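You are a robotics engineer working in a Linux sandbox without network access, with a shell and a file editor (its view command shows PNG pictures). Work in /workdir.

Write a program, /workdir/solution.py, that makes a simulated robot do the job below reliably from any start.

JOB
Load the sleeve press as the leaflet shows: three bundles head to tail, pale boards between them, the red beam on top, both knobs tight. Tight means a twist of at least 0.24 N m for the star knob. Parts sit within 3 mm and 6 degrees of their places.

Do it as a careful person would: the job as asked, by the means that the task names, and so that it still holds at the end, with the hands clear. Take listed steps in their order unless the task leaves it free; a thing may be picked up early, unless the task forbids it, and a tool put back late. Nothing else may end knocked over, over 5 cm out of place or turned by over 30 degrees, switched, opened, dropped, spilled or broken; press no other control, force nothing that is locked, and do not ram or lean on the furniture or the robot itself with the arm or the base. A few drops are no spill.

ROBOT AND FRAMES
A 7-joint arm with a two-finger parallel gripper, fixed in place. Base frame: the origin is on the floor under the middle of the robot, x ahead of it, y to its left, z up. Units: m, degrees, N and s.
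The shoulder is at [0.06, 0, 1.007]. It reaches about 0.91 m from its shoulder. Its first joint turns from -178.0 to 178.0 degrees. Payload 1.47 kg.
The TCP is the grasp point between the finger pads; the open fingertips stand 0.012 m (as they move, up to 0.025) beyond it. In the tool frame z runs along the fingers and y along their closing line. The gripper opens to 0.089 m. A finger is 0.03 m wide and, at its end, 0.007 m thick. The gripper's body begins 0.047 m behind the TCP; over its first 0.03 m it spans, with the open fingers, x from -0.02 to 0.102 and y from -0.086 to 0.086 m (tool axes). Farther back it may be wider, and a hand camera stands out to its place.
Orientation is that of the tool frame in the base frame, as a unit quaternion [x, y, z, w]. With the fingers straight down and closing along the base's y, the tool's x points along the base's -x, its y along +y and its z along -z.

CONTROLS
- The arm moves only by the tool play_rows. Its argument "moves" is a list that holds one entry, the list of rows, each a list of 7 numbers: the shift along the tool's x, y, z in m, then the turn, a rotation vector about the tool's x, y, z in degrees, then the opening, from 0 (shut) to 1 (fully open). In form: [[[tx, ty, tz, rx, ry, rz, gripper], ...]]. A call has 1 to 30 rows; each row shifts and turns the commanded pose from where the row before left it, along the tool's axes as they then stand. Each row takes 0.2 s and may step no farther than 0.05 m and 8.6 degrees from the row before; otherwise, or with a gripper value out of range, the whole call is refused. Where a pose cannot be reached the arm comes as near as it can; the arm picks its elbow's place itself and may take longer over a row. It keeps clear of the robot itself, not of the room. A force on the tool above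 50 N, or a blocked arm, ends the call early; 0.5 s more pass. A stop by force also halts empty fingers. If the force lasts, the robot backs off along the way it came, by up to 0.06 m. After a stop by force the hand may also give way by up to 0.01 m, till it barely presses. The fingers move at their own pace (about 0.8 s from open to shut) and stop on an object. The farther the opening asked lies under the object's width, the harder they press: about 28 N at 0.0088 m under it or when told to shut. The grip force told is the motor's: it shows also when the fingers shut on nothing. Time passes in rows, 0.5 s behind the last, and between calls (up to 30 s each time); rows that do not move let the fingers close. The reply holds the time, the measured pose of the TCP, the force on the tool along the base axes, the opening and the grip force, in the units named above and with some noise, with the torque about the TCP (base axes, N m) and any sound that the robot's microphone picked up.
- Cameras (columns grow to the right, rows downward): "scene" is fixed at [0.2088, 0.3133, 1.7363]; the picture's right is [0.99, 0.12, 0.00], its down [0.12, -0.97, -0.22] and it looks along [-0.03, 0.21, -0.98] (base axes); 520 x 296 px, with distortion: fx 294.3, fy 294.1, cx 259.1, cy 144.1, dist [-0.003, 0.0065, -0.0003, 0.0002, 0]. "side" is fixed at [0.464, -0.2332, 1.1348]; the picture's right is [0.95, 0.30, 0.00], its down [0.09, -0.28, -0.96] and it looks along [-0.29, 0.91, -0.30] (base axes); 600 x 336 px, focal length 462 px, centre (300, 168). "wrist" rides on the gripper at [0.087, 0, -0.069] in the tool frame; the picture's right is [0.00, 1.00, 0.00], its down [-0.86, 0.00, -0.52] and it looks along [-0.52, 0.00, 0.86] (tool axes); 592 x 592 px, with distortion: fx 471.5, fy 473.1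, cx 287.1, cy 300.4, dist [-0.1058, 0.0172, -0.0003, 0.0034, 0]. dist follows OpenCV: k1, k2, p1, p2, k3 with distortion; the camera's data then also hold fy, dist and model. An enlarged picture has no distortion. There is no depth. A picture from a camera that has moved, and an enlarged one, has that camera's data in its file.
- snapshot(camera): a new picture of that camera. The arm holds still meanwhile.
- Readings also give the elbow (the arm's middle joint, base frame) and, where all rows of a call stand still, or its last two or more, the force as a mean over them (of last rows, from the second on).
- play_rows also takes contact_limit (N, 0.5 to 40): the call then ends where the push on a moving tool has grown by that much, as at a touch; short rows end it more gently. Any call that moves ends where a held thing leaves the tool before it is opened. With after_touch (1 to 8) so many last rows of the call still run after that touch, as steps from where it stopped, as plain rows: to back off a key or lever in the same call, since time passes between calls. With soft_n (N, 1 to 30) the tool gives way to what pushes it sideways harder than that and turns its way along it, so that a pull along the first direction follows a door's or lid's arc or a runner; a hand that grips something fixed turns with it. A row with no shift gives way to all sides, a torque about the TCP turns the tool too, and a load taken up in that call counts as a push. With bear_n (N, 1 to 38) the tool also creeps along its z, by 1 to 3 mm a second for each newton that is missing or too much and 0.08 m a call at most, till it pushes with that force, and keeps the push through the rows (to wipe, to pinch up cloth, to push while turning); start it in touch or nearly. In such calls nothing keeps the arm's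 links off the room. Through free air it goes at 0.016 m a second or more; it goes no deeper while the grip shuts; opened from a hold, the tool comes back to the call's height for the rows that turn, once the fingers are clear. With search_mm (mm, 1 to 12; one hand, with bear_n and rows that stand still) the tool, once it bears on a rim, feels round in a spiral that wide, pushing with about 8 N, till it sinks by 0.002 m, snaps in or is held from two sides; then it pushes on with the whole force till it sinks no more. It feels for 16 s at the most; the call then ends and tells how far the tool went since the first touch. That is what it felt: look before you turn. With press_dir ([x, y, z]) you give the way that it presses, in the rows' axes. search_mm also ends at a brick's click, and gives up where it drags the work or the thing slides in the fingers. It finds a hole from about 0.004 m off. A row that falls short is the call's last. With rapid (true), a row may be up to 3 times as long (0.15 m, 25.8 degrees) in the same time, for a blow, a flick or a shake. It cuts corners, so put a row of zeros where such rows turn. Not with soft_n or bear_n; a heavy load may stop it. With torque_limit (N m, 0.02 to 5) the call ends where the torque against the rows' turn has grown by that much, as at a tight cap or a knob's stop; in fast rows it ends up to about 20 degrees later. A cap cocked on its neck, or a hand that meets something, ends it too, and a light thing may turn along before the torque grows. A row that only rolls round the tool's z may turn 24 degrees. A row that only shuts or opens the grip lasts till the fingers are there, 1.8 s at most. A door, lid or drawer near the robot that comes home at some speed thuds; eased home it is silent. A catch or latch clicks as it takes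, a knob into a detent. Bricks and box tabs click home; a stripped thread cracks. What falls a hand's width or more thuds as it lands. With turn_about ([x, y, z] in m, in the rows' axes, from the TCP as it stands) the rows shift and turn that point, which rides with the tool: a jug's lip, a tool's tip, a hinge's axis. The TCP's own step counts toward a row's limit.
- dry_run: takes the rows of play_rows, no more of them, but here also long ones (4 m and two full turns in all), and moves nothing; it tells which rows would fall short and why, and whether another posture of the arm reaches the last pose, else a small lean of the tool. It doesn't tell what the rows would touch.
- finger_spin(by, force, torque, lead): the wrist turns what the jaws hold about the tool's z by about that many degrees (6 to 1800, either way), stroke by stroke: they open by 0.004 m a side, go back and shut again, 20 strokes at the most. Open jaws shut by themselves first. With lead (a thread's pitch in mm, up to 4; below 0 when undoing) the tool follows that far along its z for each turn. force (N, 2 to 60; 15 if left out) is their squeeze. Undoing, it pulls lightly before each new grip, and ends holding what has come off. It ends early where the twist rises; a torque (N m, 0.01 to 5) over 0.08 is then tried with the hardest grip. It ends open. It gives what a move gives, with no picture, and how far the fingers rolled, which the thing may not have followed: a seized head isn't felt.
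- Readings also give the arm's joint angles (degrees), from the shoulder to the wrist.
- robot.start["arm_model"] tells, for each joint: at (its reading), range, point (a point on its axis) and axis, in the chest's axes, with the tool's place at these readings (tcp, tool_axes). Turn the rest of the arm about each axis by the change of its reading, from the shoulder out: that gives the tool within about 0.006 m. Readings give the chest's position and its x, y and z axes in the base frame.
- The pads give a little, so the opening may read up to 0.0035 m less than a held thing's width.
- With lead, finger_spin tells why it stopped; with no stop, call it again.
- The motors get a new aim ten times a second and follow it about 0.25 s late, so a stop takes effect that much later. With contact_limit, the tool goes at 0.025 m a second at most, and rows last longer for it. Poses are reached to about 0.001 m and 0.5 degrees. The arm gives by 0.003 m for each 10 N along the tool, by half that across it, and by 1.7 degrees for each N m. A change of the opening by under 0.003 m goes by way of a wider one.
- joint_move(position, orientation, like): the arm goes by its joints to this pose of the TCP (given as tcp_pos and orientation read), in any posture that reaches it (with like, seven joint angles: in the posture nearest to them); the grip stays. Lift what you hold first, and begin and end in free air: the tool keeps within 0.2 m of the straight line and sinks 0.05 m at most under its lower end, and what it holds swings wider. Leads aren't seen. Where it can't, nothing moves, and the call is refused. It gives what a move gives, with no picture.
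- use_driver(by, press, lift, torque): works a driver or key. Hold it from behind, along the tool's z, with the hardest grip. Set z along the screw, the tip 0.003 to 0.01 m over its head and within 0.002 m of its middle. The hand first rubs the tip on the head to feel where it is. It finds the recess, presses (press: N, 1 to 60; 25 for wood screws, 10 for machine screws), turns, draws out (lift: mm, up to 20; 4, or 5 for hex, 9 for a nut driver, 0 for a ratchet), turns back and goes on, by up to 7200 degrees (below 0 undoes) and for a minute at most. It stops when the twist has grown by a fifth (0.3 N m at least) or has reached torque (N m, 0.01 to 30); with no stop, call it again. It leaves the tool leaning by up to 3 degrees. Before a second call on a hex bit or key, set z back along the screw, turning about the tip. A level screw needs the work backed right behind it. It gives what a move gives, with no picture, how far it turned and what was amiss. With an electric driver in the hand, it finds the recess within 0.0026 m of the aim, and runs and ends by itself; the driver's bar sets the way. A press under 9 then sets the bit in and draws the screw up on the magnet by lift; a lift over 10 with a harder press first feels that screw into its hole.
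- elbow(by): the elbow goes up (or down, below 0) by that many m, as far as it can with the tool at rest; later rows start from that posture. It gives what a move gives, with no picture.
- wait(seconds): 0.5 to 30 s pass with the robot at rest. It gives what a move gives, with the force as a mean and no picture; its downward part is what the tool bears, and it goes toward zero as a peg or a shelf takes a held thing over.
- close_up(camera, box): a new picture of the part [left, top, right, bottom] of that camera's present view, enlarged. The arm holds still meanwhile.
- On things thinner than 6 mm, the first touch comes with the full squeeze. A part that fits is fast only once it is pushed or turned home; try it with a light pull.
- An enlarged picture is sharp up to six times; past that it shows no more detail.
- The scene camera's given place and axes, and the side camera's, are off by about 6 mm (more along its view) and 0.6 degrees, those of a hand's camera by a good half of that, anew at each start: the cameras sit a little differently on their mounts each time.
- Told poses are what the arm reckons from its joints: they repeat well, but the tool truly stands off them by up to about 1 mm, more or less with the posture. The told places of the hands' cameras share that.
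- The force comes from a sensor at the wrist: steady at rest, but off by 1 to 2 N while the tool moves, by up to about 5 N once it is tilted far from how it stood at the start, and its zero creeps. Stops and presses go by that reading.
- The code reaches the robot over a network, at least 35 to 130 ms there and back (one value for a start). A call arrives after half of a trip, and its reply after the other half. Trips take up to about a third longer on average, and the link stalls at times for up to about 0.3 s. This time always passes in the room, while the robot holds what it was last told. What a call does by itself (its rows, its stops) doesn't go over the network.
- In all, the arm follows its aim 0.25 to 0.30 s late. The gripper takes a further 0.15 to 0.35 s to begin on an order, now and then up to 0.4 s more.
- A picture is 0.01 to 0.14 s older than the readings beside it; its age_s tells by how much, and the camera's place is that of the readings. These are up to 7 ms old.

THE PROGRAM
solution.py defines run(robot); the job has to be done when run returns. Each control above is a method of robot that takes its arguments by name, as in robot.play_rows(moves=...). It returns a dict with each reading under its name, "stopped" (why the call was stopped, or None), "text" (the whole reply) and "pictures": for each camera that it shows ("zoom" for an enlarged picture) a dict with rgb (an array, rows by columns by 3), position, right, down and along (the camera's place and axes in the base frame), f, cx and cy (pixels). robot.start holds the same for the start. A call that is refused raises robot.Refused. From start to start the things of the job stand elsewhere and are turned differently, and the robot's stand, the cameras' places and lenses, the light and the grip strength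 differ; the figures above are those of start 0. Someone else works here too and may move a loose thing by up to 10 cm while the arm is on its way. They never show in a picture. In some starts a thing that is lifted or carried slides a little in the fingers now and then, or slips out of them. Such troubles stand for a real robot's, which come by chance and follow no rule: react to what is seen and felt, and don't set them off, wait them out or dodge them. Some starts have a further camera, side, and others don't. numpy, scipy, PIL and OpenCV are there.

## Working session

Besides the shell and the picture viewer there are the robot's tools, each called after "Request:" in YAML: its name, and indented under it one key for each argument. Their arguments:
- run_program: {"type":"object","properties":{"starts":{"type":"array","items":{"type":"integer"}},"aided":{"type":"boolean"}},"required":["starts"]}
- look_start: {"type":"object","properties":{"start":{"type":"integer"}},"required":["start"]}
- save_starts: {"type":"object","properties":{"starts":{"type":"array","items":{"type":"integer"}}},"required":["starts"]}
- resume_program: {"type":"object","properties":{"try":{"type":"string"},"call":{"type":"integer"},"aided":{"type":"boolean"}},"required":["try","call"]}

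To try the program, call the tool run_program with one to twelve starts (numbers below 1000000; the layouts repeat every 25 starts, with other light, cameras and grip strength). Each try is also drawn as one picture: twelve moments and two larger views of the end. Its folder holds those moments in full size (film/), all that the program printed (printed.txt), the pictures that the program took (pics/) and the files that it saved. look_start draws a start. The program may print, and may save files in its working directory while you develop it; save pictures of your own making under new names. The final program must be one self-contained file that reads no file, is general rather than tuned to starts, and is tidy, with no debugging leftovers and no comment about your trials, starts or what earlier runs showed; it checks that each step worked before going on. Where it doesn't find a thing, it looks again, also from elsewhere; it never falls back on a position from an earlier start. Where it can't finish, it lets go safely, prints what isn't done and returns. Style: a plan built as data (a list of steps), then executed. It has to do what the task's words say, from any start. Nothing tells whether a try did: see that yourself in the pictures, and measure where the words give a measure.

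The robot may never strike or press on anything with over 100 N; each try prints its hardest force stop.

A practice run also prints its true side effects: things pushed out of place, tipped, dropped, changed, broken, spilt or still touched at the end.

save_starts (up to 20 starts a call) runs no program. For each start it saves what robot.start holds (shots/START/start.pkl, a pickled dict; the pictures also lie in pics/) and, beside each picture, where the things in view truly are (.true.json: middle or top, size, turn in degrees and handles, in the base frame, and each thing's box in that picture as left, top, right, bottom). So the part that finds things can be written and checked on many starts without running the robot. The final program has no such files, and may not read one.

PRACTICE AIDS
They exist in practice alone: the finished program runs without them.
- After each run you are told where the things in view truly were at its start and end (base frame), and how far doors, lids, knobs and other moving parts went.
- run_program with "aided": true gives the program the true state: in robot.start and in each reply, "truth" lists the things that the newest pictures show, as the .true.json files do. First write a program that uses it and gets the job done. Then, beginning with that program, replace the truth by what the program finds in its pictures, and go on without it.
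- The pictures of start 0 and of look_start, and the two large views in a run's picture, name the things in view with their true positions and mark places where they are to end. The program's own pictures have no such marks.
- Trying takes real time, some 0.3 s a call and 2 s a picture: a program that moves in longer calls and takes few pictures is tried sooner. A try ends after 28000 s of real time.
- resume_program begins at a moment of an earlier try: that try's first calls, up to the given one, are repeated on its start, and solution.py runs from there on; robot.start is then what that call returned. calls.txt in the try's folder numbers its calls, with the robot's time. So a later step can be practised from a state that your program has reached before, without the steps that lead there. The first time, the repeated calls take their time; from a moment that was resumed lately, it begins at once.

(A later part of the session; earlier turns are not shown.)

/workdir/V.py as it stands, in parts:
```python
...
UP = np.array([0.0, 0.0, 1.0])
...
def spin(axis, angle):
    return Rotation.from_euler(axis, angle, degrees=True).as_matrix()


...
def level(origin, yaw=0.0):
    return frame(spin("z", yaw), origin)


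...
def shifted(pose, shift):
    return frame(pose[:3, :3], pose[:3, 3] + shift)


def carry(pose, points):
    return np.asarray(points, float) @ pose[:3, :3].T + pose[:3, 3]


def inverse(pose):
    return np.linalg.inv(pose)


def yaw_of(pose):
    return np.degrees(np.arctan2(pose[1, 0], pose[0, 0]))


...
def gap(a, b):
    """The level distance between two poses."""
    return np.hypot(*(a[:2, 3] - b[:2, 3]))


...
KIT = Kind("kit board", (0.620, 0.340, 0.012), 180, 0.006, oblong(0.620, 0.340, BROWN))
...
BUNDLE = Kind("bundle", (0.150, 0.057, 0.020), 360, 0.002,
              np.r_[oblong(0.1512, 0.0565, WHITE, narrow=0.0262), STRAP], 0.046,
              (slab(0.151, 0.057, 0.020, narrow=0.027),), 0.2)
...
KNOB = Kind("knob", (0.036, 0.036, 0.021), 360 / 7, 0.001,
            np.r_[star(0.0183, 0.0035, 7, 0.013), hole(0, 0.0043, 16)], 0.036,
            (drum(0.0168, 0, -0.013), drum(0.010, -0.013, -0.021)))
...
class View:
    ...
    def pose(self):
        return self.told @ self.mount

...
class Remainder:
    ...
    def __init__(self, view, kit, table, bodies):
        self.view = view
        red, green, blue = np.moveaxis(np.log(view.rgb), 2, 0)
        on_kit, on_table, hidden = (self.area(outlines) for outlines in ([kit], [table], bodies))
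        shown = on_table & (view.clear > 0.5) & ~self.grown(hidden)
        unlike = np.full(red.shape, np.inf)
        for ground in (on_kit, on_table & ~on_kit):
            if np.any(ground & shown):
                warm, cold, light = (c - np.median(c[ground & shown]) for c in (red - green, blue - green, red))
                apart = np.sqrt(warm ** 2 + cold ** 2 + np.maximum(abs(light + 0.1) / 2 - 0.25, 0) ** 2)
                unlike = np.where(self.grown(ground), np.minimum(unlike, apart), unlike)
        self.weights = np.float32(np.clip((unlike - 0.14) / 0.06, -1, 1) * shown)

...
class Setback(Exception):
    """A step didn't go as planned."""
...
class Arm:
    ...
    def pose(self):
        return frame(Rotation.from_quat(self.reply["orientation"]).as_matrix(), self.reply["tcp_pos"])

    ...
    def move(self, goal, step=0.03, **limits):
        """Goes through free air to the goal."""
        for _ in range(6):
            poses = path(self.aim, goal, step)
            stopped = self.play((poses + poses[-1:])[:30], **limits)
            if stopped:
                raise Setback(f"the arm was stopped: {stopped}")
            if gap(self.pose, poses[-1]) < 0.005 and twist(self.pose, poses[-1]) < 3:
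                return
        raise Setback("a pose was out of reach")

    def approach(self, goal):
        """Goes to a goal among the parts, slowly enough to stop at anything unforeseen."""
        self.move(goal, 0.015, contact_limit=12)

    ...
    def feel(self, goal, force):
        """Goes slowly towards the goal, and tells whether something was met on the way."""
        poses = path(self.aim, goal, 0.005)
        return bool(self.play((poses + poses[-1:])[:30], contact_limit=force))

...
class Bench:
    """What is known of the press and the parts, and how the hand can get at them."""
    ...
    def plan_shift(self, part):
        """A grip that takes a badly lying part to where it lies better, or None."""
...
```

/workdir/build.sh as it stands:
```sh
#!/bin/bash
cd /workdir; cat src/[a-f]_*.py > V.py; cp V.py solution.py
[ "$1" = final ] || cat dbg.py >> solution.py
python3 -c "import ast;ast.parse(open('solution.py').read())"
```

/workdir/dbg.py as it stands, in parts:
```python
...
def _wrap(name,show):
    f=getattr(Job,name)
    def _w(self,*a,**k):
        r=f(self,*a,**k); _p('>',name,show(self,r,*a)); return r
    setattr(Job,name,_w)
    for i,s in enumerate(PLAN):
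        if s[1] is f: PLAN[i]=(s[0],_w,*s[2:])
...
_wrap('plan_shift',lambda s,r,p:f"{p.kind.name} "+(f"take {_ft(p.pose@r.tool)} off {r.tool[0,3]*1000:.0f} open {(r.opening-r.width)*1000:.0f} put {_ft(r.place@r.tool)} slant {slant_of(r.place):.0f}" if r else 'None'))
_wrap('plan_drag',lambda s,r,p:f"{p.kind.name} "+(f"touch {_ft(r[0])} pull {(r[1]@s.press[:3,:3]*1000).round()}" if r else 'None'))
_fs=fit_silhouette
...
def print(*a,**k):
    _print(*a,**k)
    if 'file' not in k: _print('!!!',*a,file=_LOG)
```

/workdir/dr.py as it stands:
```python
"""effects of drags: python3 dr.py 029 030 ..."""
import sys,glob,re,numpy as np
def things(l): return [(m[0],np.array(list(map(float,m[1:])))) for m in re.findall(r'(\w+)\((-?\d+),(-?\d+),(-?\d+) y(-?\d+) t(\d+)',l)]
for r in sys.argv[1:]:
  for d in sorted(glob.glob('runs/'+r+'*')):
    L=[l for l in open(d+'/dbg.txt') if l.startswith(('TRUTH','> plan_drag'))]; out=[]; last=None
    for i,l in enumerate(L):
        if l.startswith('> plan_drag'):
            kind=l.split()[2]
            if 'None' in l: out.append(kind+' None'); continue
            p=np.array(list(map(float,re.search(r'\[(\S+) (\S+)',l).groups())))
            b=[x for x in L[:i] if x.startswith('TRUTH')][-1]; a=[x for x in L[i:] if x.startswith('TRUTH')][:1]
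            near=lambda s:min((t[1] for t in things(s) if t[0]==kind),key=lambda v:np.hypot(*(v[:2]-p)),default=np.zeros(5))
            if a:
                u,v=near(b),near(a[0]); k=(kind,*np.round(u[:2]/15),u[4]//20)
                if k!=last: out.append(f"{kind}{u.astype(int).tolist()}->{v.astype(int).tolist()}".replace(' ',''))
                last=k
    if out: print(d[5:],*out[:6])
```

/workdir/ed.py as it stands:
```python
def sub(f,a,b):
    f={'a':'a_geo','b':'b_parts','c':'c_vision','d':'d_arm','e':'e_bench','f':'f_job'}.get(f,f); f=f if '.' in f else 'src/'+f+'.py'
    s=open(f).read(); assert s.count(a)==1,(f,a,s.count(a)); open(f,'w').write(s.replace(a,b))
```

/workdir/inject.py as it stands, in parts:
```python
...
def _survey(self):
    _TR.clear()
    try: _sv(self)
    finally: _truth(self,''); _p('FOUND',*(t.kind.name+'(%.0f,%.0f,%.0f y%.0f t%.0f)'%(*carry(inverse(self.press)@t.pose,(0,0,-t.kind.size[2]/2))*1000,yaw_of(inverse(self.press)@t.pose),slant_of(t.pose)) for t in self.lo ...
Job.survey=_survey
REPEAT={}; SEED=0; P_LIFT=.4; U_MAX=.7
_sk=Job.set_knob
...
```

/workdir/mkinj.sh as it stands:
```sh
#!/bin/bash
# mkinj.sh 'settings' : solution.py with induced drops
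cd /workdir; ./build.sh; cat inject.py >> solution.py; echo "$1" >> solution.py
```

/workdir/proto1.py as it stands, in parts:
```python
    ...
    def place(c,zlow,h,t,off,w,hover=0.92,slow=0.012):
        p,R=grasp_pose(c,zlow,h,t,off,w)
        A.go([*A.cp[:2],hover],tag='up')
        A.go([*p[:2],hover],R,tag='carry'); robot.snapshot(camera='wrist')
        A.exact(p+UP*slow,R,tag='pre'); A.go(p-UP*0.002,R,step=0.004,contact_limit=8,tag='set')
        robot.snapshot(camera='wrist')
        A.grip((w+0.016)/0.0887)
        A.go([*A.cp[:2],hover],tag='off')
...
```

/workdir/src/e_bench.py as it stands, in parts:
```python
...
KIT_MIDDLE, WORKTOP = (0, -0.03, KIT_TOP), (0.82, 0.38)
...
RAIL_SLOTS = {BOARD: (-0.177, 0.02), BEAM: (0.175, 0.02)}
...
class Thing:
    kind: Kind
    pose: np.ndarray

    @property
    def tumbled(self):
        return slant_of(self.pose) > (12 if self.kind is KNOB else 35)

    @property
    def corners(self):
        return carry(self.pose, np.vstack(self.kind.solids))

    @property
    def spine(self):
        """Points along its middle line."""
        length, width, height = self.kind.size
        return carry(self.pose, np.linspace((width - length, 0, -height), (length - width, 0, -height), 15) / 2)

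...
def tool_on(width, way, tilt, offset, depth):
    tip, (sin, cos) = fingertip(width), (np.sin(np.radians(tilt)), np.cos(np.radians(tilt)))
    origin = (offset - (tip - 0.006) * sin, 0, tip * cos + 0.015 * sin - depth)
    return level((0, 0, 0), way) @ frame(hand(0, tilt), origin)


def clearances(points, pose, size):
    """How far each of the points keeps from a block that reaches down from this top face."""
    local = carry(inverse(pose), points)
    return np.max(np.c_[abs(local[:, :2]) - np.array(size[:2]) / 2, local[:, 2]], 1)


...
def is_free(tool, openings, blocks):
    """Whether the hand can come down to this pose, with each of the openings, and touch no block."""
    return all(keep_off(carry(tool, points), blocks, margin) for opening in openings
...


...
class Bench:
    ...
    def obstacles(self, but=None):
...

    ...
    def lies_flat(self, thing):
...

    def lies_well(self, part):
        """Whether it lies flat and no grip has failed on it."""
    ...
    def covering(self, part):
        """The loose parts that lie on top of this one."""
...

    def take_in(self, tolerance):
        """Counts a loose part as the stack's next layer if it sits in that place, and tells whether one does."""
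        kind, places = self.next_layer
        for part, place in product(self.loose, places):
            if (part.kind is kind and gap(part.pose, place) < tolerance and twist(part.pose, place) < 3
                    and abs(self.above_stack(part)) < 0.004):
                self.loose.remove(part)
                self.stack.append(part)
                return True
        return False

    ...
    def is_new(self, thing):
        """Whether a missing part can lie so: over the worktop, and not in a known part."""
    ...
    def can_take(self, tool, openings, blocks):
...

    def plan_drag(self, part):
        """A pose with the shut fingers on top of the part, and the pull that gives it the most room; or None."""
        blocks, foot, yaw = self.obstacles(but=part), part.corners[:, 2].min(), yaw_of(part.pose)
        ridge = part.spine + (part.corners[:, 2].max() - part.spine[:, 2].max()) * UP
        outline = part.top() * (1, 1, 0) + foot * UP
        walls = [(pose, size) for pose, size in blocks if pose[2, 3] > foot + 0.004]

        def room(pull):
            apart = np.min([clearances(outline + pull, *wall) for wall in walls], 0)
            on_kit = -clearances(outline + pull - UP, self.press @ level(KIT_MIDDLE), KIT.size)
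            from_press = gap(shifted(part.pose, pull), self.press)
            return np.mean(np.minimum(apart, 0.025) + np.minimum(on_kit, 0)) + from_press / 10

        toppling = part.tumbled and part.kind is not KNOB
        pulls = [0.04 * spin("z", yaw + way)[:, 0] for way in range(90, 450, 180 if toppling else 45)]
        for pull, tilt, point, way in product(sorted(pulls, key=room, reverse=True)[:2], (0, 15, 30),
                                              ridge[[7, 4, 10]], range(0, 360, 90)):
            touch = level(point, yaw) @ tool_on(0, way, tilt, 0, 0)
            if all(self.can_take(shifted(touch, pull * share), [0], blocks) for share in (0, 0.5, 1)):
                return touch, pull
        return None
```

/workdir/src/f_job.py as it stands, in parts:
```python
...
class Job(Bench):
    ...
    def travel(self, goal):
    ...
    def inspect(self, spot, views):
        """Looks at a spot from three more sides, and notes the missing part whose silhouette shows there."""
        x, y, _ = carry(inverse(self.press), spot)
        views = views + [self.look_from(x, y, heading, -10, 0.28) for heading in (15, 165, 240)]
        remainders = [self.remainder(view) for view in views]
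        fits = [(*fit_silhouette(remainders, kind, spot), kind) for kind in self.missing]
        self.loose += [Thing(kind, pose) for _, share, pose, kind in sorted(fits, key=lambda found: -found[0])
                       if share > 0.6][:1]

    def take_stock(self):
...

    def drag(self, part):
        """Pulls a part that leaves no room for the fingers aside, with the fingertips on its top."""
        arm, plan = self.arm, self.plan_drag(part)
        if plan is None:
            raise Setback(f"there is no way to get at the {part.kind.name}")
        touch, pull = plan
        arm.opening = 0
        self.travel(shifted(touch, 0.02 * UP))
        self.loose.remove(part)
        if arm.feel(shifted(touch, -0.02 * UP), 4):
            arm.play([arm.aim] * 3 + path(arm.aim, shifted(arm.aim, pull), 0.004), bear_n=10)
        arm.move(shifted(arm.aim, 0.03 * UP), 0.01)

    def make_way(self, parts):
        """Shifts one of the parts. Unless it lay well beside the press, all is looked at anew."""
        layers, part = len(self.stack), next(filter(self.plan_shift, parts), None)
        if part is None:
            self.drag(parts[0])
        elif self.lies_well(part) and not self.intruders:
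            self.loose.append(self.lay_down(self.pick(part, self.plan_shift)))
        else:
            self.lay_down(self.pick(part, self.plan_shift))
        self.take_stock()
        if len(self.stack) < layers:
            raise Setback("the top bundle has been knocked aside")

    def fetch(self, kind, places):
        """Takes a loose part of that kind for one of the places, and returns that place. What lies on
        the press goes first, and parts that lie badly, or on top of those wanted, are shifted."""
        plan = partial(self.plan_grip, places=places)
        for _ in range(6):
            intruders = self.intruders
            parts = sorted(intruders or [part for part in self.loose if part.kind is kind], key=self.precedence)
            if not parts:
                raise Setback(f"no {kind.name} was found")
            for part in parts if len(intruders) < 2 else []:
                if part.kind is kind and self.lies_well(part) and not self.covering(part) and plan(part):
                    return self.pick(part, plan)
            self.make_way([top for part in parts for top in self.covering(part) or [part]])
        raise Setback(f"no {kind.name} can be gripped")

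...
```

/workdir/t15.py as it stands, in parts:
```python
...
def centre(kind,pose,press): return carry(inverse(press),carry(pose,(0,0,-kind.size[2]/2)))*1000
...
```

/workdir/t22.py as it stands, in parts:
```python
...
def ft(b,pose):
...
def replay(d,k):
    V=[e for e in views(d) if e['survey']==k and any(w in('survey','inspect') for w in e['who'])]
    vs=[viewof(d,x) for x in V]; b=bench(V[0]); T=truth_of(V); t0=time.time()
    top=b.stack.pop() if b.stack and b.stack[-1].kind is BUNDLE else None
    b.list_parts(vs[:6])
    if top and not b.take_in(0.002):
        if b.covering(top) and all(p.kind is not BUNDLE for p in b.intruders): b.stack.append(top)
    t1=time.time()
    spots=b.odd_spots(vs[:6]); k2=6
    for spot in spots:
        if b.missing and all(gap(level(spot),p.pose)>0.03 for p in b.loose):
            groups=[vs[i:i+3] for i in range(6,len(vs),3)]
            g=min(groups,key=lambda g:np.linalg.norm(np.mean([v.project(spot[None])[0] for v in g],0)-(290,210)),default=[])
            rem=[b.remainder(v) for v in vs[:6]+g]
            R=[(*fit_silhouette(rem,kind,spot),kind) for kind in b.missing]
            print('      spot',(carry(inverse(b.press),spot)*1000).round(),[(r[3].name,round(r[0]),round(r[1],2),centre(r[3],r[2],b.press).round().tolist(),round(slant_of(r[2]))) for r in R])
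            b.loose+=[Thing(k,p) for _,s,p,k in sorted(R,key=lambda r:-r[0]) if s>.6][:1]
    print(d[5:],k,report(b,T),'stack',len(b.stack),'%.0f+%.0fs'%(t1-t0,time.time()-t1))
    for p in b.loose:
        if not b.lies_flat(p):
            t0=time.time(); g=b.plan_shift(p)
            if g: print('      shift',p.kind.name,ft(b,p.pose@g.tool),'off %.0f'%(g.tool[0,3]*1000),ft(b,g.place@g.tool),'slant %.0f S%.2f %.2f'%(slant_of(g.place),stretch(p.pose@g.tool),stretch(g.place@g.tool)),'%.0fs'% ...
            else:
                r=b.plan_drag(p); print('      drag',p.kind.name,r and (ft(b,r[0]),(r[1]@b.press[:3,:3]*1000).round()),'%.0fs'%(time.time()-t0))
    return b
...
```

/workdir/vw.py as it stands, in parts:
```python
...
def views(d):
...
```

```bash
cd /workdir; cp -r src src_bak6; python3 - <<'E'
from ed import sub
s=open('src/e_bench.py').read()
i=s.index('    def plan_drag(self, part):')
s=s[:i]+'''    def strokes(self, part):
        """The level shifts that would give the part more room, or tip it off its edge, the best first."""
        foot, kit = part.corners[:, 2].min(), self.press @ level(KIT_MIDDLE)
        outline = part.top() * (1, 1, 0) + foot * UP
        walls = [(pose, size) for pose, size in self.obstacles(but=part)
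                 if pose[2, 3] > foot + (0.02 if part.on_edge else 0.004)]

        def room(shift):
            apart = [np.min([clearances(outline + shift * share, *wall) for wall in walls], 0)
                     for share in np.linspace(0, 1, 7)]
            jam = max(min(apart[0].min(), 0) - np.min(apart), 0)
            overhang = np.maximum(clearances(outline + shift - UP, kit, KIT.size), 0)
            return np.mean(np.minimum(apart[-1], 0.045) - 5 * overhang) - 5 * jam - np.linalg.norm(shift) / 20

        ways, lengths = ((90, 270), [0.06]) if part.on_edge else (range(0, 360, 45), (0.04, 0.07, 0.11))
        shifts = [length * spin("z", yaw_of(part.pose) + way)[:, 0] for way, length in product(ways, lengths)]
        least = room(0 * UP) - (0.01 if part.on_edge else 0)
        return sorted((shift for shift in shifts if room(shift) > least), key=room, reverse=True)

    def plan_push(self, part):
        """A pose with the shut fingers beside the part, and the stroke to make from there; or None."""
        blocks, top = self.obstacles(but=part), part.corners[:, 2].max()
        depth = min(part.kind.size[2] - 0.003, 0.013)
        for stroke, point, tilt, way in product(self.strokes(part), part.spine[[7, 4, 10, 1, 13]], (0, 15, 30),
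                                                range(0, 360, 90)):
            start = level((*point[:2], top), yaw_of(part.pose)) @ tool_on(0, way, tilt, 0, depth)
            while not is_free(start, [0], part.blocks):
                start = shifted(start, -0.003 * stroke / np.linalg.norm(stroke))
            start = shifted(start, -0.003 * stroke / np.linalg.norm(stroke))
            if all(self.can_take(shifted(start, stroke * share), [0], blocks) for share in np.linspace(0, 1, 5)):
                return start, stroke
        return None
'''
open('src/e_bench.py','w').write(s)
sub('e','''    @property
    def corners(self):''','''    @property
    def on_edge(self):
        return self.tumbled and self.kind is not KNOB

    @property
    def corners(self):''')
sub('e','''    def take_in(self, tolerance):''','''    def is_handy(self, part):
        """Whether a part can be taken straight to its place. A board or beam that has come to lie
        on the stack can't, since it may hide a bundle that it has knocked aside."""
        astray = part.kind in RAIL_SLOTS and part in self.intruders and gap(part.pose, self.press) > 0.004
        return self.lies_well(part) and not self.covering(part) and not astray

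    def take_in(self, tolerance):''')
s=open('src/f_job.py').read()
i=s.index('    def drag(self, part):'); j=s.index('    def make_way(')
s=s[:i]+'''    def push(self, part):
        """Gently pushes a part aside that leaves no room for the fingers."""
        arm, plan = self.arm, self.plan_push(part)
        if plan is None:
            raise Setback(f"there is no way to get at the {part.kind.name}")
        start, stroke = plan
        arm.opening = 0
        self.travel(shifted(start, 0.03 * UP))
        self.loose.remove(part)
        if arm.feel(start, 4):
            self.failures.append((part.pose, start))
        else:
            arm.feel(shifted(start, stroke), 6)
            arm.approach(shifted(arm.aim, -0.004 * stroke / np.linalg.norm(stroke)))
        arm.move(shifted(arm.aim, 0.03 * UP), 0.01)

'''+s[j:]
open('src/f_job.py','w').write(s)
sub('f','self.drag(parts[0])','self.push(parts[0])')
sub('f','if part.kind is kind and self.lies_well(part) and not self.covering(part) and plan(part):','if part.kind is kind and self.is_handy(part) and plan(part):')
sub('f','''        self.loose += [Thing(kind, pose) for _, share, pose, kind in sorted(fits, key=lambda found: -found[0])
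                       if share > 0.6][:1]
''','''        self.loose += [Thing(kind, pose) for _, share, pose, kind in sorted(fits, key=lambda found: -found[0])
                       if share > 0.6 and self.is_new(Thing(kind, pose))][:1]
''')
sub('c','''                warm, cold, light = (c - np.median(c[ground & shown]) for c in (red - green, blue - green, red))
                apart = np.sqrt(warm ** 2 + cold ** 2 + np.maximum(abs(light + 0.1) / 2 - 0.25, 0) ** 2)
''','''                warm, cold, light = (c - np.median(c[ground & shown]) for c in (red - green, blue - green, green))
                brighter, darker = np.maximum(light - 0.27, 0), np.maximum(-light - 0.6, 0) / 2
                apart = np.sqrt(warm ** 2 + cold ** 2 + brighter ** 2 + darker ** 2)
''')
sub('dbg.py',"""_wrap('plan_drag',lambda s,r,p:f"{p.kind.name} "+(f"touch""","""_wrap('plan_push',lambda s,r,p:f"{p.kind.name} "+(f"touch""")
sub('t22.py','b.plan_drag(p)','b.plan_push(p)')
sub('t22.py','if s>.6][:1]','if s>.6 and b.is_new(Thing(k,p))][:1]')
sub('t22.py','        if not b.lies_flat(p):','        if not b.lies_flat(p) or p in b.intruders or p.kind is BUNDLE and abs(carry(inverse(b.press),p.pose[:3,3])[1])<.1:')
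sub('dr.py',"('TRUTH','> plan_drag')","('TRUTH','> plan_drag','> plan_push')")
sub('dr.py',"l.startswith('> plan_drag')","l.startswith(('> plan_drag','> plan_push'))")
E
./build.sh; cat > sk.py <<'E'
# survey numbers that preceded a drag
import sys,glob,re
for d in sorted(sum((glob.glob('runs/'+r+'*') for r in sys.argv[1:]),[])):
    k=0; out=[]
    for l in open(d+'/dbg.txt'):
        if l.startswith('FOUND'): k+=1
        if l.startswith(('> plan_drag','> plan_push')) and k not in out: out.append(k)
    if out: print(d[5:],out[:8])
E
python3 sk.py 029 030 031 034
```

```text
029_start1003 [3]
030_start1003 [7, 9, 11, 13, 15]
030_start1009 [7, 8, 9, 10, 12, 13, 14]
031_start1001 [5]
031_start1012 [3, 11, 12, 14]
034_start1001 [3]
034_start1005 [7, 8, 9]
034_start1007 [8, 9, 10, 11, 12, 13, 15, 16]
034_start1010 [6, 7, 8]
034_start1011 [7, 8, 9, 10, 11, 12, 13, 15]
```

```bash
cd /workdir; (timeout 560 python3 t22.py 034_start1011:6,7,8,9 034_start1007:8 034_start1010:6 > /tmp/a.txt 2>&1 &  timeout 560 python3 t22.py 030_start1003:7 030_start1009:7 031_start1001:5 034_start1001:3 034_start1005:7,8 031_start1012:3,11 > /tmp/b.txt 2>&1; wait); cat /tmp/a.txt /tmp/b.txt | cut -c1-200
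```

```text
      spot [-34.  56. -16.] [('board', 47442, np.float32(0.85), [-80.0, 47.0, 9.0], 50)]
034_start1011 6 bu e1.3 | bu e1.5 | be e0.9 | kn e1.8 | kn e1.8 | FALSE board(-80,47,9) stack 2 25+4s
      shift bundle [6 -1 64 h-179 t13] off -4 [4 -115 18 h180 t13] slant 0 S0.46 0.35 0s
      drag board ('[-152 17 51 h-2 t0]', array([ 3., 60.,  0.])) 0s
      spot [-74.  56. -16.] [('board', 54472, np.float32(0.92), [-93.0, 48.0, 9.0], 50)]
034_start1011 7 bu e1.5 | bu e1.6 | be e1.0 | kn e1.9 | kn e1.8 | bo e6.8 t54/50^ stack 2 23+4s
      drag board ('[-129 16 51 h179 t0]', array([ 1., 60.,  0.])) 0s
      spot [-22.  72. -16.] [('board', 4372, np.float64(0.49), [-56.0, 41.0, 94.0], 74)]
      spot [-62.  76. -16.] [('board', 7847, np.float64(0.45), [-75.0, 66.0, 18.0], 90)]
      spot [-102.   68.  -16.] [('board', 11438, np.float64(0.73), [-101.0, 66.0, 18.0], 90)]
034_start1011 8 bu e1.5 | bu e1.8 | be e1.1 | kn e2.1 | kn e1.9 | bo e6.2 t90/90^ stack 2 24+10s
      drag board ('[-101 48 69 h0 t0]', array([-0., 60.,  0.])) 0s
      spot [-30.  56. -16.] [('board', 16260, np.float32(0.27), [-49.0, 66.0, 12.0], 90)]
      spot [ 234. -184.  -16.] [('board', 30790, np.float64(0.64), [104.0, -242.0, 16.0], 50)]
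      spot [-134.   68.  -16.] [('board', 32304, np.float32(0.71), [-113.0, 65.0, 12.0], 90)]
034_start1011 9 bu e1.6 | be e1.1 | kn e2.1 | kn e2.2 | bo e12.4 t90/90^ stack 3 25+15s
      drag board ('[-113 38 57 h90 t0]', array([-0., 60.,  0.])) 0s
034_start1007 8 bu e1.7 t180/0 | be e1.1 | kn e1.0 | kn e0.9 stack 4 5+0s
      drag bundle None 4s
034_start1010 6 bu e1.0 | be e0.6 | kn e1.2 | kn e0.7 stack 4 5+0s
      drag bundle None 2s
      spot [134. -20. -16.] [('knob', 8453, np.float64(0.95), [139.0, -22.0, -5.0], 0)]
030_start1003 7 kn e5.7 t45/0^ MISSING knob(-43,191,-18 y107 t0) stack 6 5+1s
      shift knob [143 -23 13 h-15 t-15] off 3 [142 -111 17 h63 t-15] slant 0 S0.38 0.37 0s
      spot [134.  40. -16.] [('knob', 7829, np.float64(0.92), [130.0, 37.0, -5.0], 0)]
030_start1009 7 kn e3.6 t22/0 stack 6 4+1s
031_start1001 5 kn e0.8 | be e1.7 t11/15^ | kn e0.6 stack 5 27+0s
      shift beam [151 -39 26 h105 t29] off -50 [175 -30 24 h90 t32] slant 0 S0.33 0.33 0s
      spot [ 42. -68. -16.] [('bundle', 60301, np.float32(0.79), [43.0, -62.0, 4.0], 8)]
034_start1001 3 be e0.9 | kn e0.8 | kn e0.9 | bu e8.2 t90/8^ stack 4 43+3s
      drag bundle ('[21 -65 39 h15 t15]', array([-35., -61.,   0.])) 1s
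      spot [ 66.  60. -16.] [('knob', 9231, np.float64(0.96), [70.0, 60.0, -5.0], 0)]
034_start1005 7 kn e3.1 t19/0 stack 6 3+1s
      spot [ 70.  60. -16.] [('knob', 8989, np.float64(0.97), [69.0, 60.0, -5.0], 0)]
034_start1005 8 kn e2.9 t19/0 stack 6 5+1s
      spot [-62.  64. -16.] [('board', 74043, np.float32(0.82), [-101.0, 87.0, 14.0], 13)]
031_start1012 3 bu e0.2 | be e0.7 | kn e1.0 | kn e0.7 | bu e0.9 | bo e13.3 t154/13^ stack 2 52+5s
      shift bundle [8 0 65 h180 t20] off -6 [6 -115 19 h180 t20] slant 0 S0.48 0.37 0s
      shift board [-99 84 38 h134 t19] off -8 [-177 12 23 h90 t32] slant 0 S0.55 0.51 0s
      spot [-98.  68. -16.] [('board', 80545, np.float32(0.86), [-105.0, 85.0, 19.0], 16)]
031_start1012 11 bu e0.2 | be e0.7 | kn e1.3 | kn e0.7 | bo e7.3 t154/16^ stack 3 51+4s
      shift board [-104 84 44 h131 t16] off -8 [-177 12 23 h90 t32] slant 0 S0.56 0.51 0s
```

```bash
cd /workdir; python3 - <<'E'
from ed import sub
sub('c','''                warm, cold, light = (c - np.median(c[ground & shown]) for c in (red - green, blue - green, green))
                brighter, darker = np.maximum(light - 0.27, 0), np.maximum(-light - 0.6, 0) / 2
                apart = np.sqrt(warm ** 2 + cold ** 2 + brighter ** 2 + darker ** 2)
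''','''                r, g, b = (shade - np.median(shade[ground & shown]) for shade in (red, green, blue))
                apart = np.linalg.norm([r - g, b - g, np.maximum(g - 0.27, 0), np.minimum(r + 0.6, 0) / 2], axis=0)
''')
E
./build.sh; grep '^FOUND' runs/034_start1001/dbg.txt | sed -n 3p | cut -c1-200; cat > t31.py <<'E'
# push plans for synthetic situations
from t22 import *
def mk(run,layers):
    e=views(rd(run))[20]; b=Bench(); b.press=e['press']
    for i in range(layers):
        kind,pl=b.next_layer; b.stack.append(Thing(kind,pl[0]))
    return b
def show(b,p):
    b.loose=[p]; t0=time.time(); g=b.plan_shift(p); s=b.strokes(p); r=None if g else b.plan_push(p)
    print(p.kind.name,len(b.stack),centre(p.kind,p.pose,b.press).round(),'shift' if g else '',[(x@b.press[:3,:3]*1000).round()[:2].astype(int).tolist() for x in s[:5]],len(s),r and (ft(b,r[0]),(r[1]@b.press[:3,:3]*1000).round()[:2]),'%.0fs'%(time.time()-t0))
if __name__=='__main__':
  for run in ('034_start1007','034_start1010'):
    b=mk(run,4)
    for x,y,yaw in ((40,-79,1),(77,-66,-5),(0,-72,0),(-30,75,180)): show(b,Thing(BUNDLE,b.press@level((x/1e3,y/1e3,.004),yaw)))
    b=mk(run,6)
    for x,y in ((70,60),(0,-61),(130,37),(134,0),(-132,0)): show(b,Thing(KNOB,b.press@level((x/1e3,y/1e3,.005),0)))
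E
python3 t31.py
```

```text
FOUND beam(176,20,2 y90 t0) knob(272,66,-5 y115 t0) knob(277,-37,-5 y124 t0) bundle(43,-62,4 y15 t8) stack 4
bundle 4 [ 40. -79.  -6.]  [[1, -40], [-28, -29], [29, -28], [-49, -50], [1, -70]] 8 None 4s
bundle 4 [ 77. -66.  -6.]  [[-3, -40], [-54, -45], [-6, -70], [45, -54], [26, -31]] 12 ('[-16 -67 20 h85 t30]', array([110., -10.])) 3s
bundle 4 [ -0. -72.  -6.]  [[0, -40], [-49, -49], [0, -70], [49, -49], [-28, -28]] 9 None 3s
bundle 4 [-30.  75.  -6.]  [[28, 28], [0, 40], [-28, 28], [49, 49]] 4 None 1s
knob 6 [70. 60. -5.]  [[0, 40], [-49, 49], [-28, 28], [28, 28], [0, 70]] 8 None 1s
knob 6 [  0. -61.  -5.] shift [[0, -40], [-49, -49], [0, -70], [49, -49], [-28, -28]] 9 None 1s
knob 6 [130.  37.  -5.] shift [[110, 0], [0, 70], [28, -28], [-78, 78], [0, -110]] 10 None 0s
knob 6 [134.   0.  -5.] shift [[0, -110], [110, 0], [28, 28], [40, 0], [70, 0]] 7 None 0s
knob 6 [-132.    0.   -5.]  [[-28, 28], [0, -110], [-40, 0], [-70, 0], [-110, 0]] 7 None 1s
bundle 4 [ 40. -79.  -6.]  [[1, -40], [-28, -29], [29, -28], [-49, -50], [1, -70]] 8 None 4s
bundle 4 [ 77. -66.  -6.]  [[-3, -40], [-6, -70], [-54, -45], [45, -54], [26, -31]] 12 ('[-16 -67 20 h85 t30]', array([110., -10.])) 3s
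bundle 4 [ -0. -72.  -6.]  [[0, -40], [-49, -49], [49, -49], [0, -70], [-28, -28]] 9 None 3s
bundle 4 [-30.  75.  -6.]  [[28, 28], [0, 40], [-28, 28], [49, 49]] 4 None 2s
knob 6 [70. 60. -5.] shift [[0, 40], [-49, 49], [-28, 28], [28, 28], [0, 70]] 8 None 0s
knob 6 [ -0. -61.  -5.] shift [[0, -40], [-49, -49], [0, -70], [49, -49], [-28, -28]] 9 None 0s
knob 6 [130.  37.  -5.] shift [[110, 0], [0, 70], [28, -28], [-78, 78], [0, -110]] 10 None 1s
knob 6 [134.   0.  -5.] shift [[0, -110], [110, 0], [28, 28], [40, 0], [70, 0]] 7 None 0s
knob 6 [-132.    0.   -5.] shift [[-28, 28], [0, -110], [-40, 0], [-70, 0], [-110, 0]] 7 None 0s
```

```bash
cd /workdir; python3 - <<'E'
from ed import sub
sub('e','''            return np.mean(np.minimum(apart[-1], 0.045) - 5 * overhang) - 5 * jam - np.linalg.norm(shift) / 20
''','''            from_press = gap(shifted(part.pose, shift), self.press) - np.linalg.norm(shift) / 2
            return np.mean(np.minimum(apart[-1], 0.045) - 5 * overhang) - 5 * jam + from_press / 20
''')
sub('e','(0.04, 0.07, 0.11))','(0.04, 0.08, 0.14))')
sub('e','''        least = room(0 * UP) - (0.01 if part.on_edge else 0)
        return sorted((shift for shift in shifts if room(shift) > least), key=room, reverse=True)
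''','''        return sorted((shift for shift in shifts if room(shift) > room(0 * UP) - 0.005), key=room, reverse=True)
''')
sub('e','"""The level shifts that would give the part more room, or tip it off its edge, the best first."""','"""The level shifts that are open to the part, or tip it off its edge; first those that give most room."""')
E
./build.sh; python3 t31.py | sed -e 's/\[\[.*\]\]//'
```

```text
bundle 4 [ 40. -79.  -6.]   14 ('[128 -38 20 h91 t30]', array([ -97., -101.])) 4s
bundle 4 [ 77. -66.  -6.]   11 ('[-16 -67 20 h85 t30]', array([139., -12.])) 2s
bundle 4 [ -0. -72.  -6.]   14 ('[-93 -81 20 h90 t30]', array([140.,  -0.])) 3s
bundle 4 [-30.  75.  -6.]   5 None 2s
knob 6 [70. 60. -5.]   10 None 2s
knob 6 [  0. -61.  -5.] shift  15 None 1s
knob 6 [130.  37.  -5.] shift  14 None 1s
knob 6 [134.   0.  -5.] shift  9 None 1s
knob 6 [-132.    0.   -5.]   8 None 1s
bundle 4 [ 40. -79.  -6.]   14 ('[128 -38 20 h91 t30]', array([ -97., -101.])) 4s
bundle 4 [ 77. -66.  -6.]   11 ('[-16 -67 20 h85 t30]', array([139., -12.])) 2s
bundle 4 [ -0. -72.  -6.]   14 ('[-93 -81 20 h90 t30]', array([140.,   0.])) 3s
bundle 4 [-30.  75.  -6.]   5 ('[-123 75 15 h90 t0]', array([40., -0.])) 2s
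knob 6 [70. 60. -5.] shift  10 None 0s
knob 6 [ -0. -61.  -5.] shift  15 None 1s
knob 6 [130.  37.  -5.] shift  14 None 1s
knob 6 [134.   0.  -5.] shift  9 None 1s
knob 6 [-132.    0.   -5.] shift  8 None 0s
```

```bash
cd /workdir; python3 - <<'E'
from ed import sub
sub('f','''        for _ in range(6):
            intruders = self.intruders''','''        for _ in range(5):
            intruders = self.intruders''')
sub('inject.py','''    _TR.clear()
''','''    _TR.clear()
    if self.surveys>=MAX_SURVEYS: raise Setback('dev: too many surveys')
''')
sub('inject.py','REPEAT={}; SEED=0;','MAX_SURVEYS=24; REPEAT={}; SEED=0;')
E
./mkinj.sh 'P_DROP=dict(bundle=.35,board=.6,beam=.7,knob=.8); REPEAT=dict(knob=1); SEED=2; P_LIFT=.3; U_MAX=.9'
```

```text
(no output)
```

Request:
run_program:
  starts: [1007,1011,1010,1001]
  aided: true

```text
start 1007: the program ran to its end; ended at 828 s after 408 calls; force stops 0; side effects: none; picture: runs/035_start1007/film.png
truly, at the start (base frame, m): yellow strapped bundle middle [0.125, 0.634, 0.762], turned -42.0 degrees; pale pressing board middle [0.193, 0.804, 0.767], turned 45.0 degrees; yellow strapped bundle middle [0.286, 0.492, 0.762], turned -158.0 degrees; pale pressing board middle [0.253, 0.744, 0.767], turned 45.0 degrees; yellow strapped bundle middle [0.394, 0.366, 0.762], turned -41.0 degrees; red beam middle [0.502, 0.495, 0.77], turned 45.0 degrees; star knob middle [0.527, 0.4, 0.762], turned -45.0 degrees; star knob middle [0.587, 0.46, 0.762], turned -45.0 degrees; press kit board middle [0.343, 0.583, 0.751], turned -45.0 degrees; iron press bed middle [0.364, 0.605, 0.816], turned -45.0 degrees
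truly, at the end (base frame, m): yellow strapped bundle middle [0.364, 0.604, 0.808], turned 135.0 degrees; pale pressing board middle [0.364, 0.605, 0.823], turned 135.0 degrees; yellow strapped bundle middle [0.365, 0.605, 0.778], turned -45.0 degrees; pale pressing board middle [0.365, 0.606, 0.793], turned 135.0 degrees; yellow strapped bundle middle [0.365, 0.605, 0.838], turned -45.0 degrees; red beam middle [0.364, 0.605, 0.856], turned 135.0 degrees; star knob middle [0.298, 0.671, 0.882], turned -18.0 degrees; star knob middle [0.431, 0.538, 0.882], turned -32.0 degrees; iron press bed middle [0.364, 0.605, 0.816], turned -45.0 degrees; press kit board middle [0.343, 0.583, 0.751], turned -45.0 degrees; press leaflet middle [0.645, 0.79, 0.873], turned -45.0 degrees
lay the first bundle, wide end to the right: injected drop of the bundle
lay the second bundle, wide end to the left: injected drop of the bundle
The press is loaded and both knobs are tight.

start 1011: the program ran to its end; ended at 1371 s after 643 calls; force stops 0; side effects: fp board1 was dropped, not set down; fp beam was dropped, not set down; fp board0 was dropped, not set down; picture: runs/035_start1011/film.png
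truly, at the start (base frame, m): yellow strapped bundle middle [-0.016, 0.564, 0.762], turned -42.0 degrees; pale pressing board middle [0.052, 0.733, 0.767], turned 45.0 degrees; yellow strapped bundle middle [0.118, 0.429, 0.762], turned -47.0 degrees; pale pressing board middle [0.112, 0.673, 0.767], turned 45.0 degrees; yellow strapped bundle middle [0.252, 0.295, 0.762], turned -41.0 degrees; red beam middle [0.361, 0.424, 0.77], turned 45.0 degrees; star knob middle [0.385, 0.329, 0.762], turned -45.0 degrees; star knob middle [0.445, 0.389, 0.762], turned -45.0 degrees; iron press bed middle [0.223, 0.534, 0.816], turned -45.0 degrees; press kit board middle [0.202, 0.513, 0.751], turned -45.0 degrees
truly, at the end (base frame, m): yellow strapped bundle middle [0.223, 0.535, 0.778], turned -45.0 degrees; pale pressing board middle [0.222, 0.535, 0.823], turned 135.0 degrees; yellow strapped bundle middle [0.223, 0.535, 0.808], turned 134.0 degrees; pale pressing board middle [0.222, 0.534, 0.793], turned 135.0 degrees; yellow strapped bundle middle [0.223, 0.536, 0.838], turned -45.0 degrees; red beam middle [0.223, 0.535, 0.857], turned 135.0 degrees; star knob middle [0.289, 0.468, 0.882], turned -172.0 degrees; star knob middle [0.156, 0.6, 0.882], turned -6.0 degrees; iron press bed middle [0.223, 0.534, 0.816], turned -45.0 degrees; press kit board middle [0.202, 0.513, 0.751], turned -45.0 degrees; press leaflet middle [0.521, 0.685, 0.873], turned -52.0 degrees
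lay the first board: injected drop of the board
lay the second bundle, wide end to the left: injected drop of the bundle
lay the second board: injected drop of the board
lay the third bundle, wide end to the right: injected drop of the bundle
lay the red beam: injected drop of the beam
set a knob on the left rod: injected drop of the knob
set a knob on the right rod: injected drop of the knob
The press is loaded and both knobs are tight.

start 1010: the program ran to its end; ended at 1489 s after 621 calls; force stops 0; side effects: none; picture: runs/035_start1010/film.png
truly, at the start (base frame, m): yellow strapped bundle middle [0.09, 0.528, 0.762], turned -42.0 degrees; pale pressing board middle [0.158, 0.698, 0.767], turned 45.0 degrees; yellow strapped bundle middle [0.224, 0.394, 0.762], turned -47.0 degrees; pale pressing board middle [0.218, 0.638, 0.767], turned 45.0 degrees; yellow strapped bundle middle [0.359, 0.26, 0.762], turned -41.0 degrees; red beam middle [0.467, 0.389, 0.77], turned 45.0 degrees; star knob middle [0.491, 0.293, 0.762], turned -45.0 degrees; star knob middle [0.552, 0.354, 0.762], turned -45.0 degrees; iron press bed middle [0.329, 0.499, 0.816], turned -45.0 degrees; press kit board middle [0.308, 0.477, 0.751], turned -45.0 degrees
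truly, at the end (base frame, m): yellow strapped bundle middle [0.33, 0.499, 0.778], turned -45.0 degrees; pale pressing board middle [0.329, 0.498, 0.823], turned -44.0 degrees; yellow strapped bundle middle [0.328, 0.498, 0.808], turned 136.0 degrees; pale pressing board middle [0.328, 0.5, 0.793], turned 135.0 degrees; yellow strapped bundle middle [0.33, 0.499, 0.838], turned -43.0 degrees; red beam middle [0.371, 0.446, 0.868], turned 87.0 degrees; star knob middle [0.491, 0.293, 0.762], turned -45.0 degrees; star knob middle [0.552, 0.354, 0.762], turned -45.0 degrees; iron press bed middle [0.329, 0.499, 0.816], turned -45.0 degrees; press kit board middle [0.308, 0.477, 0.751], turned -45.0 degrees; press leaflet middle [0.456, 0.769, 0.873], turned -44.0 degrees
lay the first bundle, wide end to the right: the part slipped out of the fingers
lay the second bundle, wide end to the left: the part slipped out of the fingers
lay the second bundle, wide end to the left: the part slipped out of the fingers
lay the second board: injected drop of the board
lay the third bundle, wide end to the right: injected drop of the bundle
lay the third bundle, wide end to the right: the bundle isn't seen as it was
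lay the red beam: injected drop of the beam
lay the red beam: the fingers missed the beam
lay the red beam: there is no way to get at the beam
lay the red beam: no beam was found
lay the red beam: there is no way to get at the beam
lay the red beam: no beam was found
lay the red beam: no beam was found
lay the red beam: no beam was found
lay the red beam: the fingers missed the beam
lay the red beam: no beam was found
Not done: lay the red beam; set a knob on the left rod; set a knob on the right rod; take the hand away

start 1001: the program ran to its end; ended at 1196 s after 613 calls; force stops 0; side effects: none; picture: runs/035_start1001/film.png
truly, at the start (base frame, m): yellow strapped bundle middle [0.437, 0.51, 0.762], turned -87.0 degrees; pale pressing board middle [0.605, 0.582, 0.767], turned 0.0 degrees; yellow strapped bundle middle [0.437, 0.32, 0.762], turned -92.0 degrees; pale pressing board middle [0.605, 0.497, 0.767], turned 0.0 degrees; yellow strapped bundle middle [0.437, 0.13, 0.762], turned -86.0 degrees; red beam middle [0.605, 0.145, 0.77], turned 0.0 degrees; star knob middle [0.548, 0.043, 0.762], turned -24.0 degrees; star knob middle [0.651, 0.048, 0.762], turned -136.0 degrees
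truly, at the end (base frame, m): yellow strapped bundle middle [0.585, 0.319, 0.808], turned 90.0 degrees; pale pressing board middle [0.585, 0.319, 0.823], turned 90.0 degrees; yellow strapped bundle middle [0.585, 0.319, 0.838], turned -90.0 degrees; pale pressing board middle [0.585, 0.32, 0.793], turned -90.0 degrees; yellow strapped bundle middle [0.586, 0.32, 0.778], turned -90.0 degrees; red beam middle [0.584, 0.319, 0.856], turned 90.0 degrees; star knob middle [0.585, 0.414, 0.882], turned 14.0 degrees; star knob middle [0.574, 0.388, 0.875], turned 163.0 degrees; iron press bed middle [0.585, 0.32, 0.816], turned -90.0 degrees; press kit board middle [0.555, 0.32, 0.751], turned -90.0 degrees; press leaflet middle [0.911, 0.267, 0.873], turned -95.0 degrees
lay the first bundle, wide end to the right: injected drop of the bundle
lay the first board: injected drop of the board
set a knob on the left rod: injected drop of the knob
set a knob on the right rod: no knob was found
set a knob on the right rod: no knob was found
set a knob on the right rod: no knob was found
set a knob on the right rod: no knob was found
set a knob on the right rod: no knob was found
set a knob on the right rod: no knob was found
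set a knob on the right rod: no knob was found
set a knob on the right rod: no knob was found
set a knob on the right rod: dev: too many surveys
set a knob on the right rod: dev: too many surveys
Not done: set a knob on the right rod; take the hand away
```

```bash
cd /workdir; python3 dr.py 035; grep -n '^TRUTH\|^FOUND\|^!!!\|^DROP\|^> plan_\|^> lower' runs/035_start1011/dbg.txt | sed -e 's/knob([^)]*)//g; s/ r-*0.[0-9]\]/]/' | uniq -f1 | grep -v 'lower short -*[01]\.' | sed -n '3,40p' | cut -c1-200; echo; grep -n '^TRUTH\|^FOUND\|^!!!\|^DROP\|^> plan_\|silh' runs/035_start1001/dbg.txt | sed -n '/DROP knob/,$p' | sed -e 's/\(board\|beam\|bundle\)([^)]*)//g' | head -14 | cut -c1-150
```

```text
035_start1007 bundle[-62,-59,37,101,86]->[-62,-59,37,101,86]
035_start1010 beam None beam None
105:DROP board 0.83 [-20.4 0.4 157.2 | h179.9 t20.3]
106:!!! lay the first board: injected drop of the board
123:TRUTH  beam(175,19,1 y90 t0) board(-262,19,-2 y90 t0) board(-56,39,17 y138 t17) bundle(-0,-149,-7 y-2 t0) bundle(-1,0,9 y0 t0) bundle(189,-149,-7 y4 t0)  
124:FOUND bundle(0,-148,-6 y-2 t0) bundle(190,-148,-6 y4 t0) beam(175,20,2 y90 t0)   board(-54,40,18 y138 t16) board(-262,20,-1 y90 t0) stack 1
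125:> plan_shift board take [-72.2 60.7 32.3 | h136.1 t-7.8] off 24 open 16 put [-177.0 43.6 19.2 | h90.0 t5.0] slant 0
155:TRUTH  beam(175,19,1 y90 t0) board(-177,19,-2 y90 t0) board(-262,19,-2 y90 t0) bundle(-0,-149,-7 y-2 t0) bundle(-1,0,9 y0 t0) bundle(189,-149,-7 y4 t0)  
156:FOUND bundle(0,-148,-6 y-2 t0) bundle(190,-148,-6 y4 t0) board(-177,20,-1 y90 t0) board(-262,20,-1 y90 t0) beam(175,20,2 y90 t0)   stack 1
218:DROP bundle 0.35 [-0.2 -76.9 156.9 | h85.6 t12.9]
219:!!! lay the second bundle, wide end to the left: injected drop of the bundle
234:TRUTH  beam(175,19,1 y90 t0) board(-1,-1,24 y-180 t0) board(-262,19,-2 y90 t0) bundle(-1,0,9 y0 t0) bundle(189,-149,-7 y4 t0) bundle(2,-90,18 y63 t20)  
235:FOUND bundle(190,-148,-6 y4 t0) board(-262,20,-1 y90 t0) beam(175,20,2 y90 t0)   bundle(3,-89,19 y63 t20) stack 2
236:> plan_shift bundle take [1.7 -96.4 35.5 | h65.5 t23.1] off -2 open 16 put [1.5 -115.0 12.5 | h180.0 t5.0] slant 0
268:TRUTH  beam(175,19,1 y90 t0) board(-1,-1,24 y-180 t0) board(-262,19,-2 y90 t0) bundle(-1,0,9 y0 t0) bundle(1,-115,-7 y-180 t0) bundle(189,-149,-7 y4 t0)  
269:FOUND bundle(2,-114,-6 y179 t0) bundle(190,-148,-6 y4 t0) beam(175,20,2 y90 t0)   board(-262,20,-1 y90 t0) stack 2
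333:DROP board 0.55 [-57.9 5.6 157.2 | h166.2 t20.0]
334:!!! lay the second board: injected drop of the board
349:TRUTH  beam(175,19,1 y90 t0) board(-1,-1,24 y-180 t0) board(-157,-34,1 y128 t176) bundle(-1,0,9 y0 t0) bundle(0,0,39 y179 t0) bundle(189,-149,-7 y4 t0)  
350:FOUND bundle(190,-148,-6 y4 t0) board(-156,-32,-1 y128 t0) beam(175,20,2 y90 t0)   stack 3
409:DROP bundle 0.34 [46.5 -33.4 157.0 | h-179.0 t13.1]
410:!!! lay the third bundle, wide end to the right: injected drop of the bundle
428:TRUTH  beam(175,19,1 y90 t0) board(-1,-1,24 y-180 t0) board(-1,-1,54 y-180 t180) bundle(-1,0,9 y0 t0) bundle(0,0,39 y179 t0) bundle(117,-93,10 y0 t14)  
429:FOUND   bundle(118,-92,11 y-0 t13) beam(175,20,2 y90 t0) stack 4
430:> plan_shift bundle take [114.9 -91.9 29.6 | h179.9 t-8.4] off 2 open 9 put [121.5 -140.0 12.5 | h180.0 t5.0] slant 0
461:TRUTH  beam(175,19,1 y90 t0) board(-1,-1,24 y-180 t0) board(-1,-1,54 y-180 t180) bundle(-1,0,9 y0 t0) bundle(0,0,39 y179 t0) bundle(119,-141,-7 y0 t0)  
462:FOUND bundle(120,-140,-6 y0 t0) beam(175,20,2 y90 t0)   stack 4
530:DROP beam 0.26 [63.9 24.6 157.1 | h138.3 t8.0]
531:!!! lay the red beam: injected drop of the beam
546:TRUTH  beam(142,12,4 y112 t21) board(-1,-1,24 y-180 t0) board(-1,-1,54 y-180 t180) bundle(-1,0,39 y179 t0) bundle(-1,0,70 y0 t0) bundle(-1,0,9 y0 t0)  
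547:FOUND  beam(143,13,5 y112 t19)  stack 5
548:> plan_shift beam take [157.9 -2.3 29.6 | h110.9 t1.4] off -22 open 9 put [175.0 -1.6 27.2 | h90.0 t5.0] slant 0
579:TRUTH  beam(174,20,1 y90 t0) board(-1,-1,24 y-180 t0) board(-1,-1,54 y-180 t180) bundle(-1,0,39 y179 t0) bundle(-1,0,70 y0 t0) bundle(-1,0,9 y0 t0)  
580:FOUND beam(175,21,2 y90 t0)   stack 5
646:DROP knob 0.45 [-5.3 -7.6 156.6 | h116.3 t0.2]
647:!!! set a knob on the left rod: injected drop of the knob
671:TRUTH  beam(-1,0,88 y-180 t0) board(-1,-1,24 y-180 t0) board(-1,-1,54 y-180 t180) bundle(-1,0,39 y179 t0) bundle(-1,0,69 y0 t0) bundle(-1,0,9 y0 t0)  
672:FOUND   stack 6
702:> lower short -4.2 [-93.9 0.6 127.8 | 95.5 p-0.0]
710:> plan_shift knob take [353.5 32.2 2.2 | h47.5 t-30.0] off -0 open 20 put [233.3 -113.5 10.3 | h-173.7 t60.0] slant 0

475:DROP knob 0.8 [-93.9 -0.3 156.7 | h128.0 t-0.0]
476:!!! set a knob on the left rod: injected drop of the knob
491:TRUTH        knob(-69,-9,107 y-107 t180) knob(277,-37,-6 y66 t0)
492:FOUND knob(278,-37,-5 y124 t0) stack 6
506:TRUTH        knob(-69,-9,107 y-107 t180) knob(277,-37,-6 y66 t0)
507:FOUND knob(277,-36,-5 y124 t0) stack 6
601:TRUTH        knob(-68,-11,107 y-107 t180) knob(-94,0,114 y104 t0)
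602:FOUND stack 6
617:TRUTH        knob(-68,-11,107 y-107 t180) knob(-94,0,114 y104 t0)
618:FOUND stack 6
619:!!! set a knob on the right rod: no knob was found
634:TRUTH        knob(-68,-11,107 y-107 t180) knob(-94,0,114 y104 t0)
635:FOUND stack 6
649:TRUTH        knob(-68,-11,107 y-107 t180) knob(-94,0,114 y104 t0)
```

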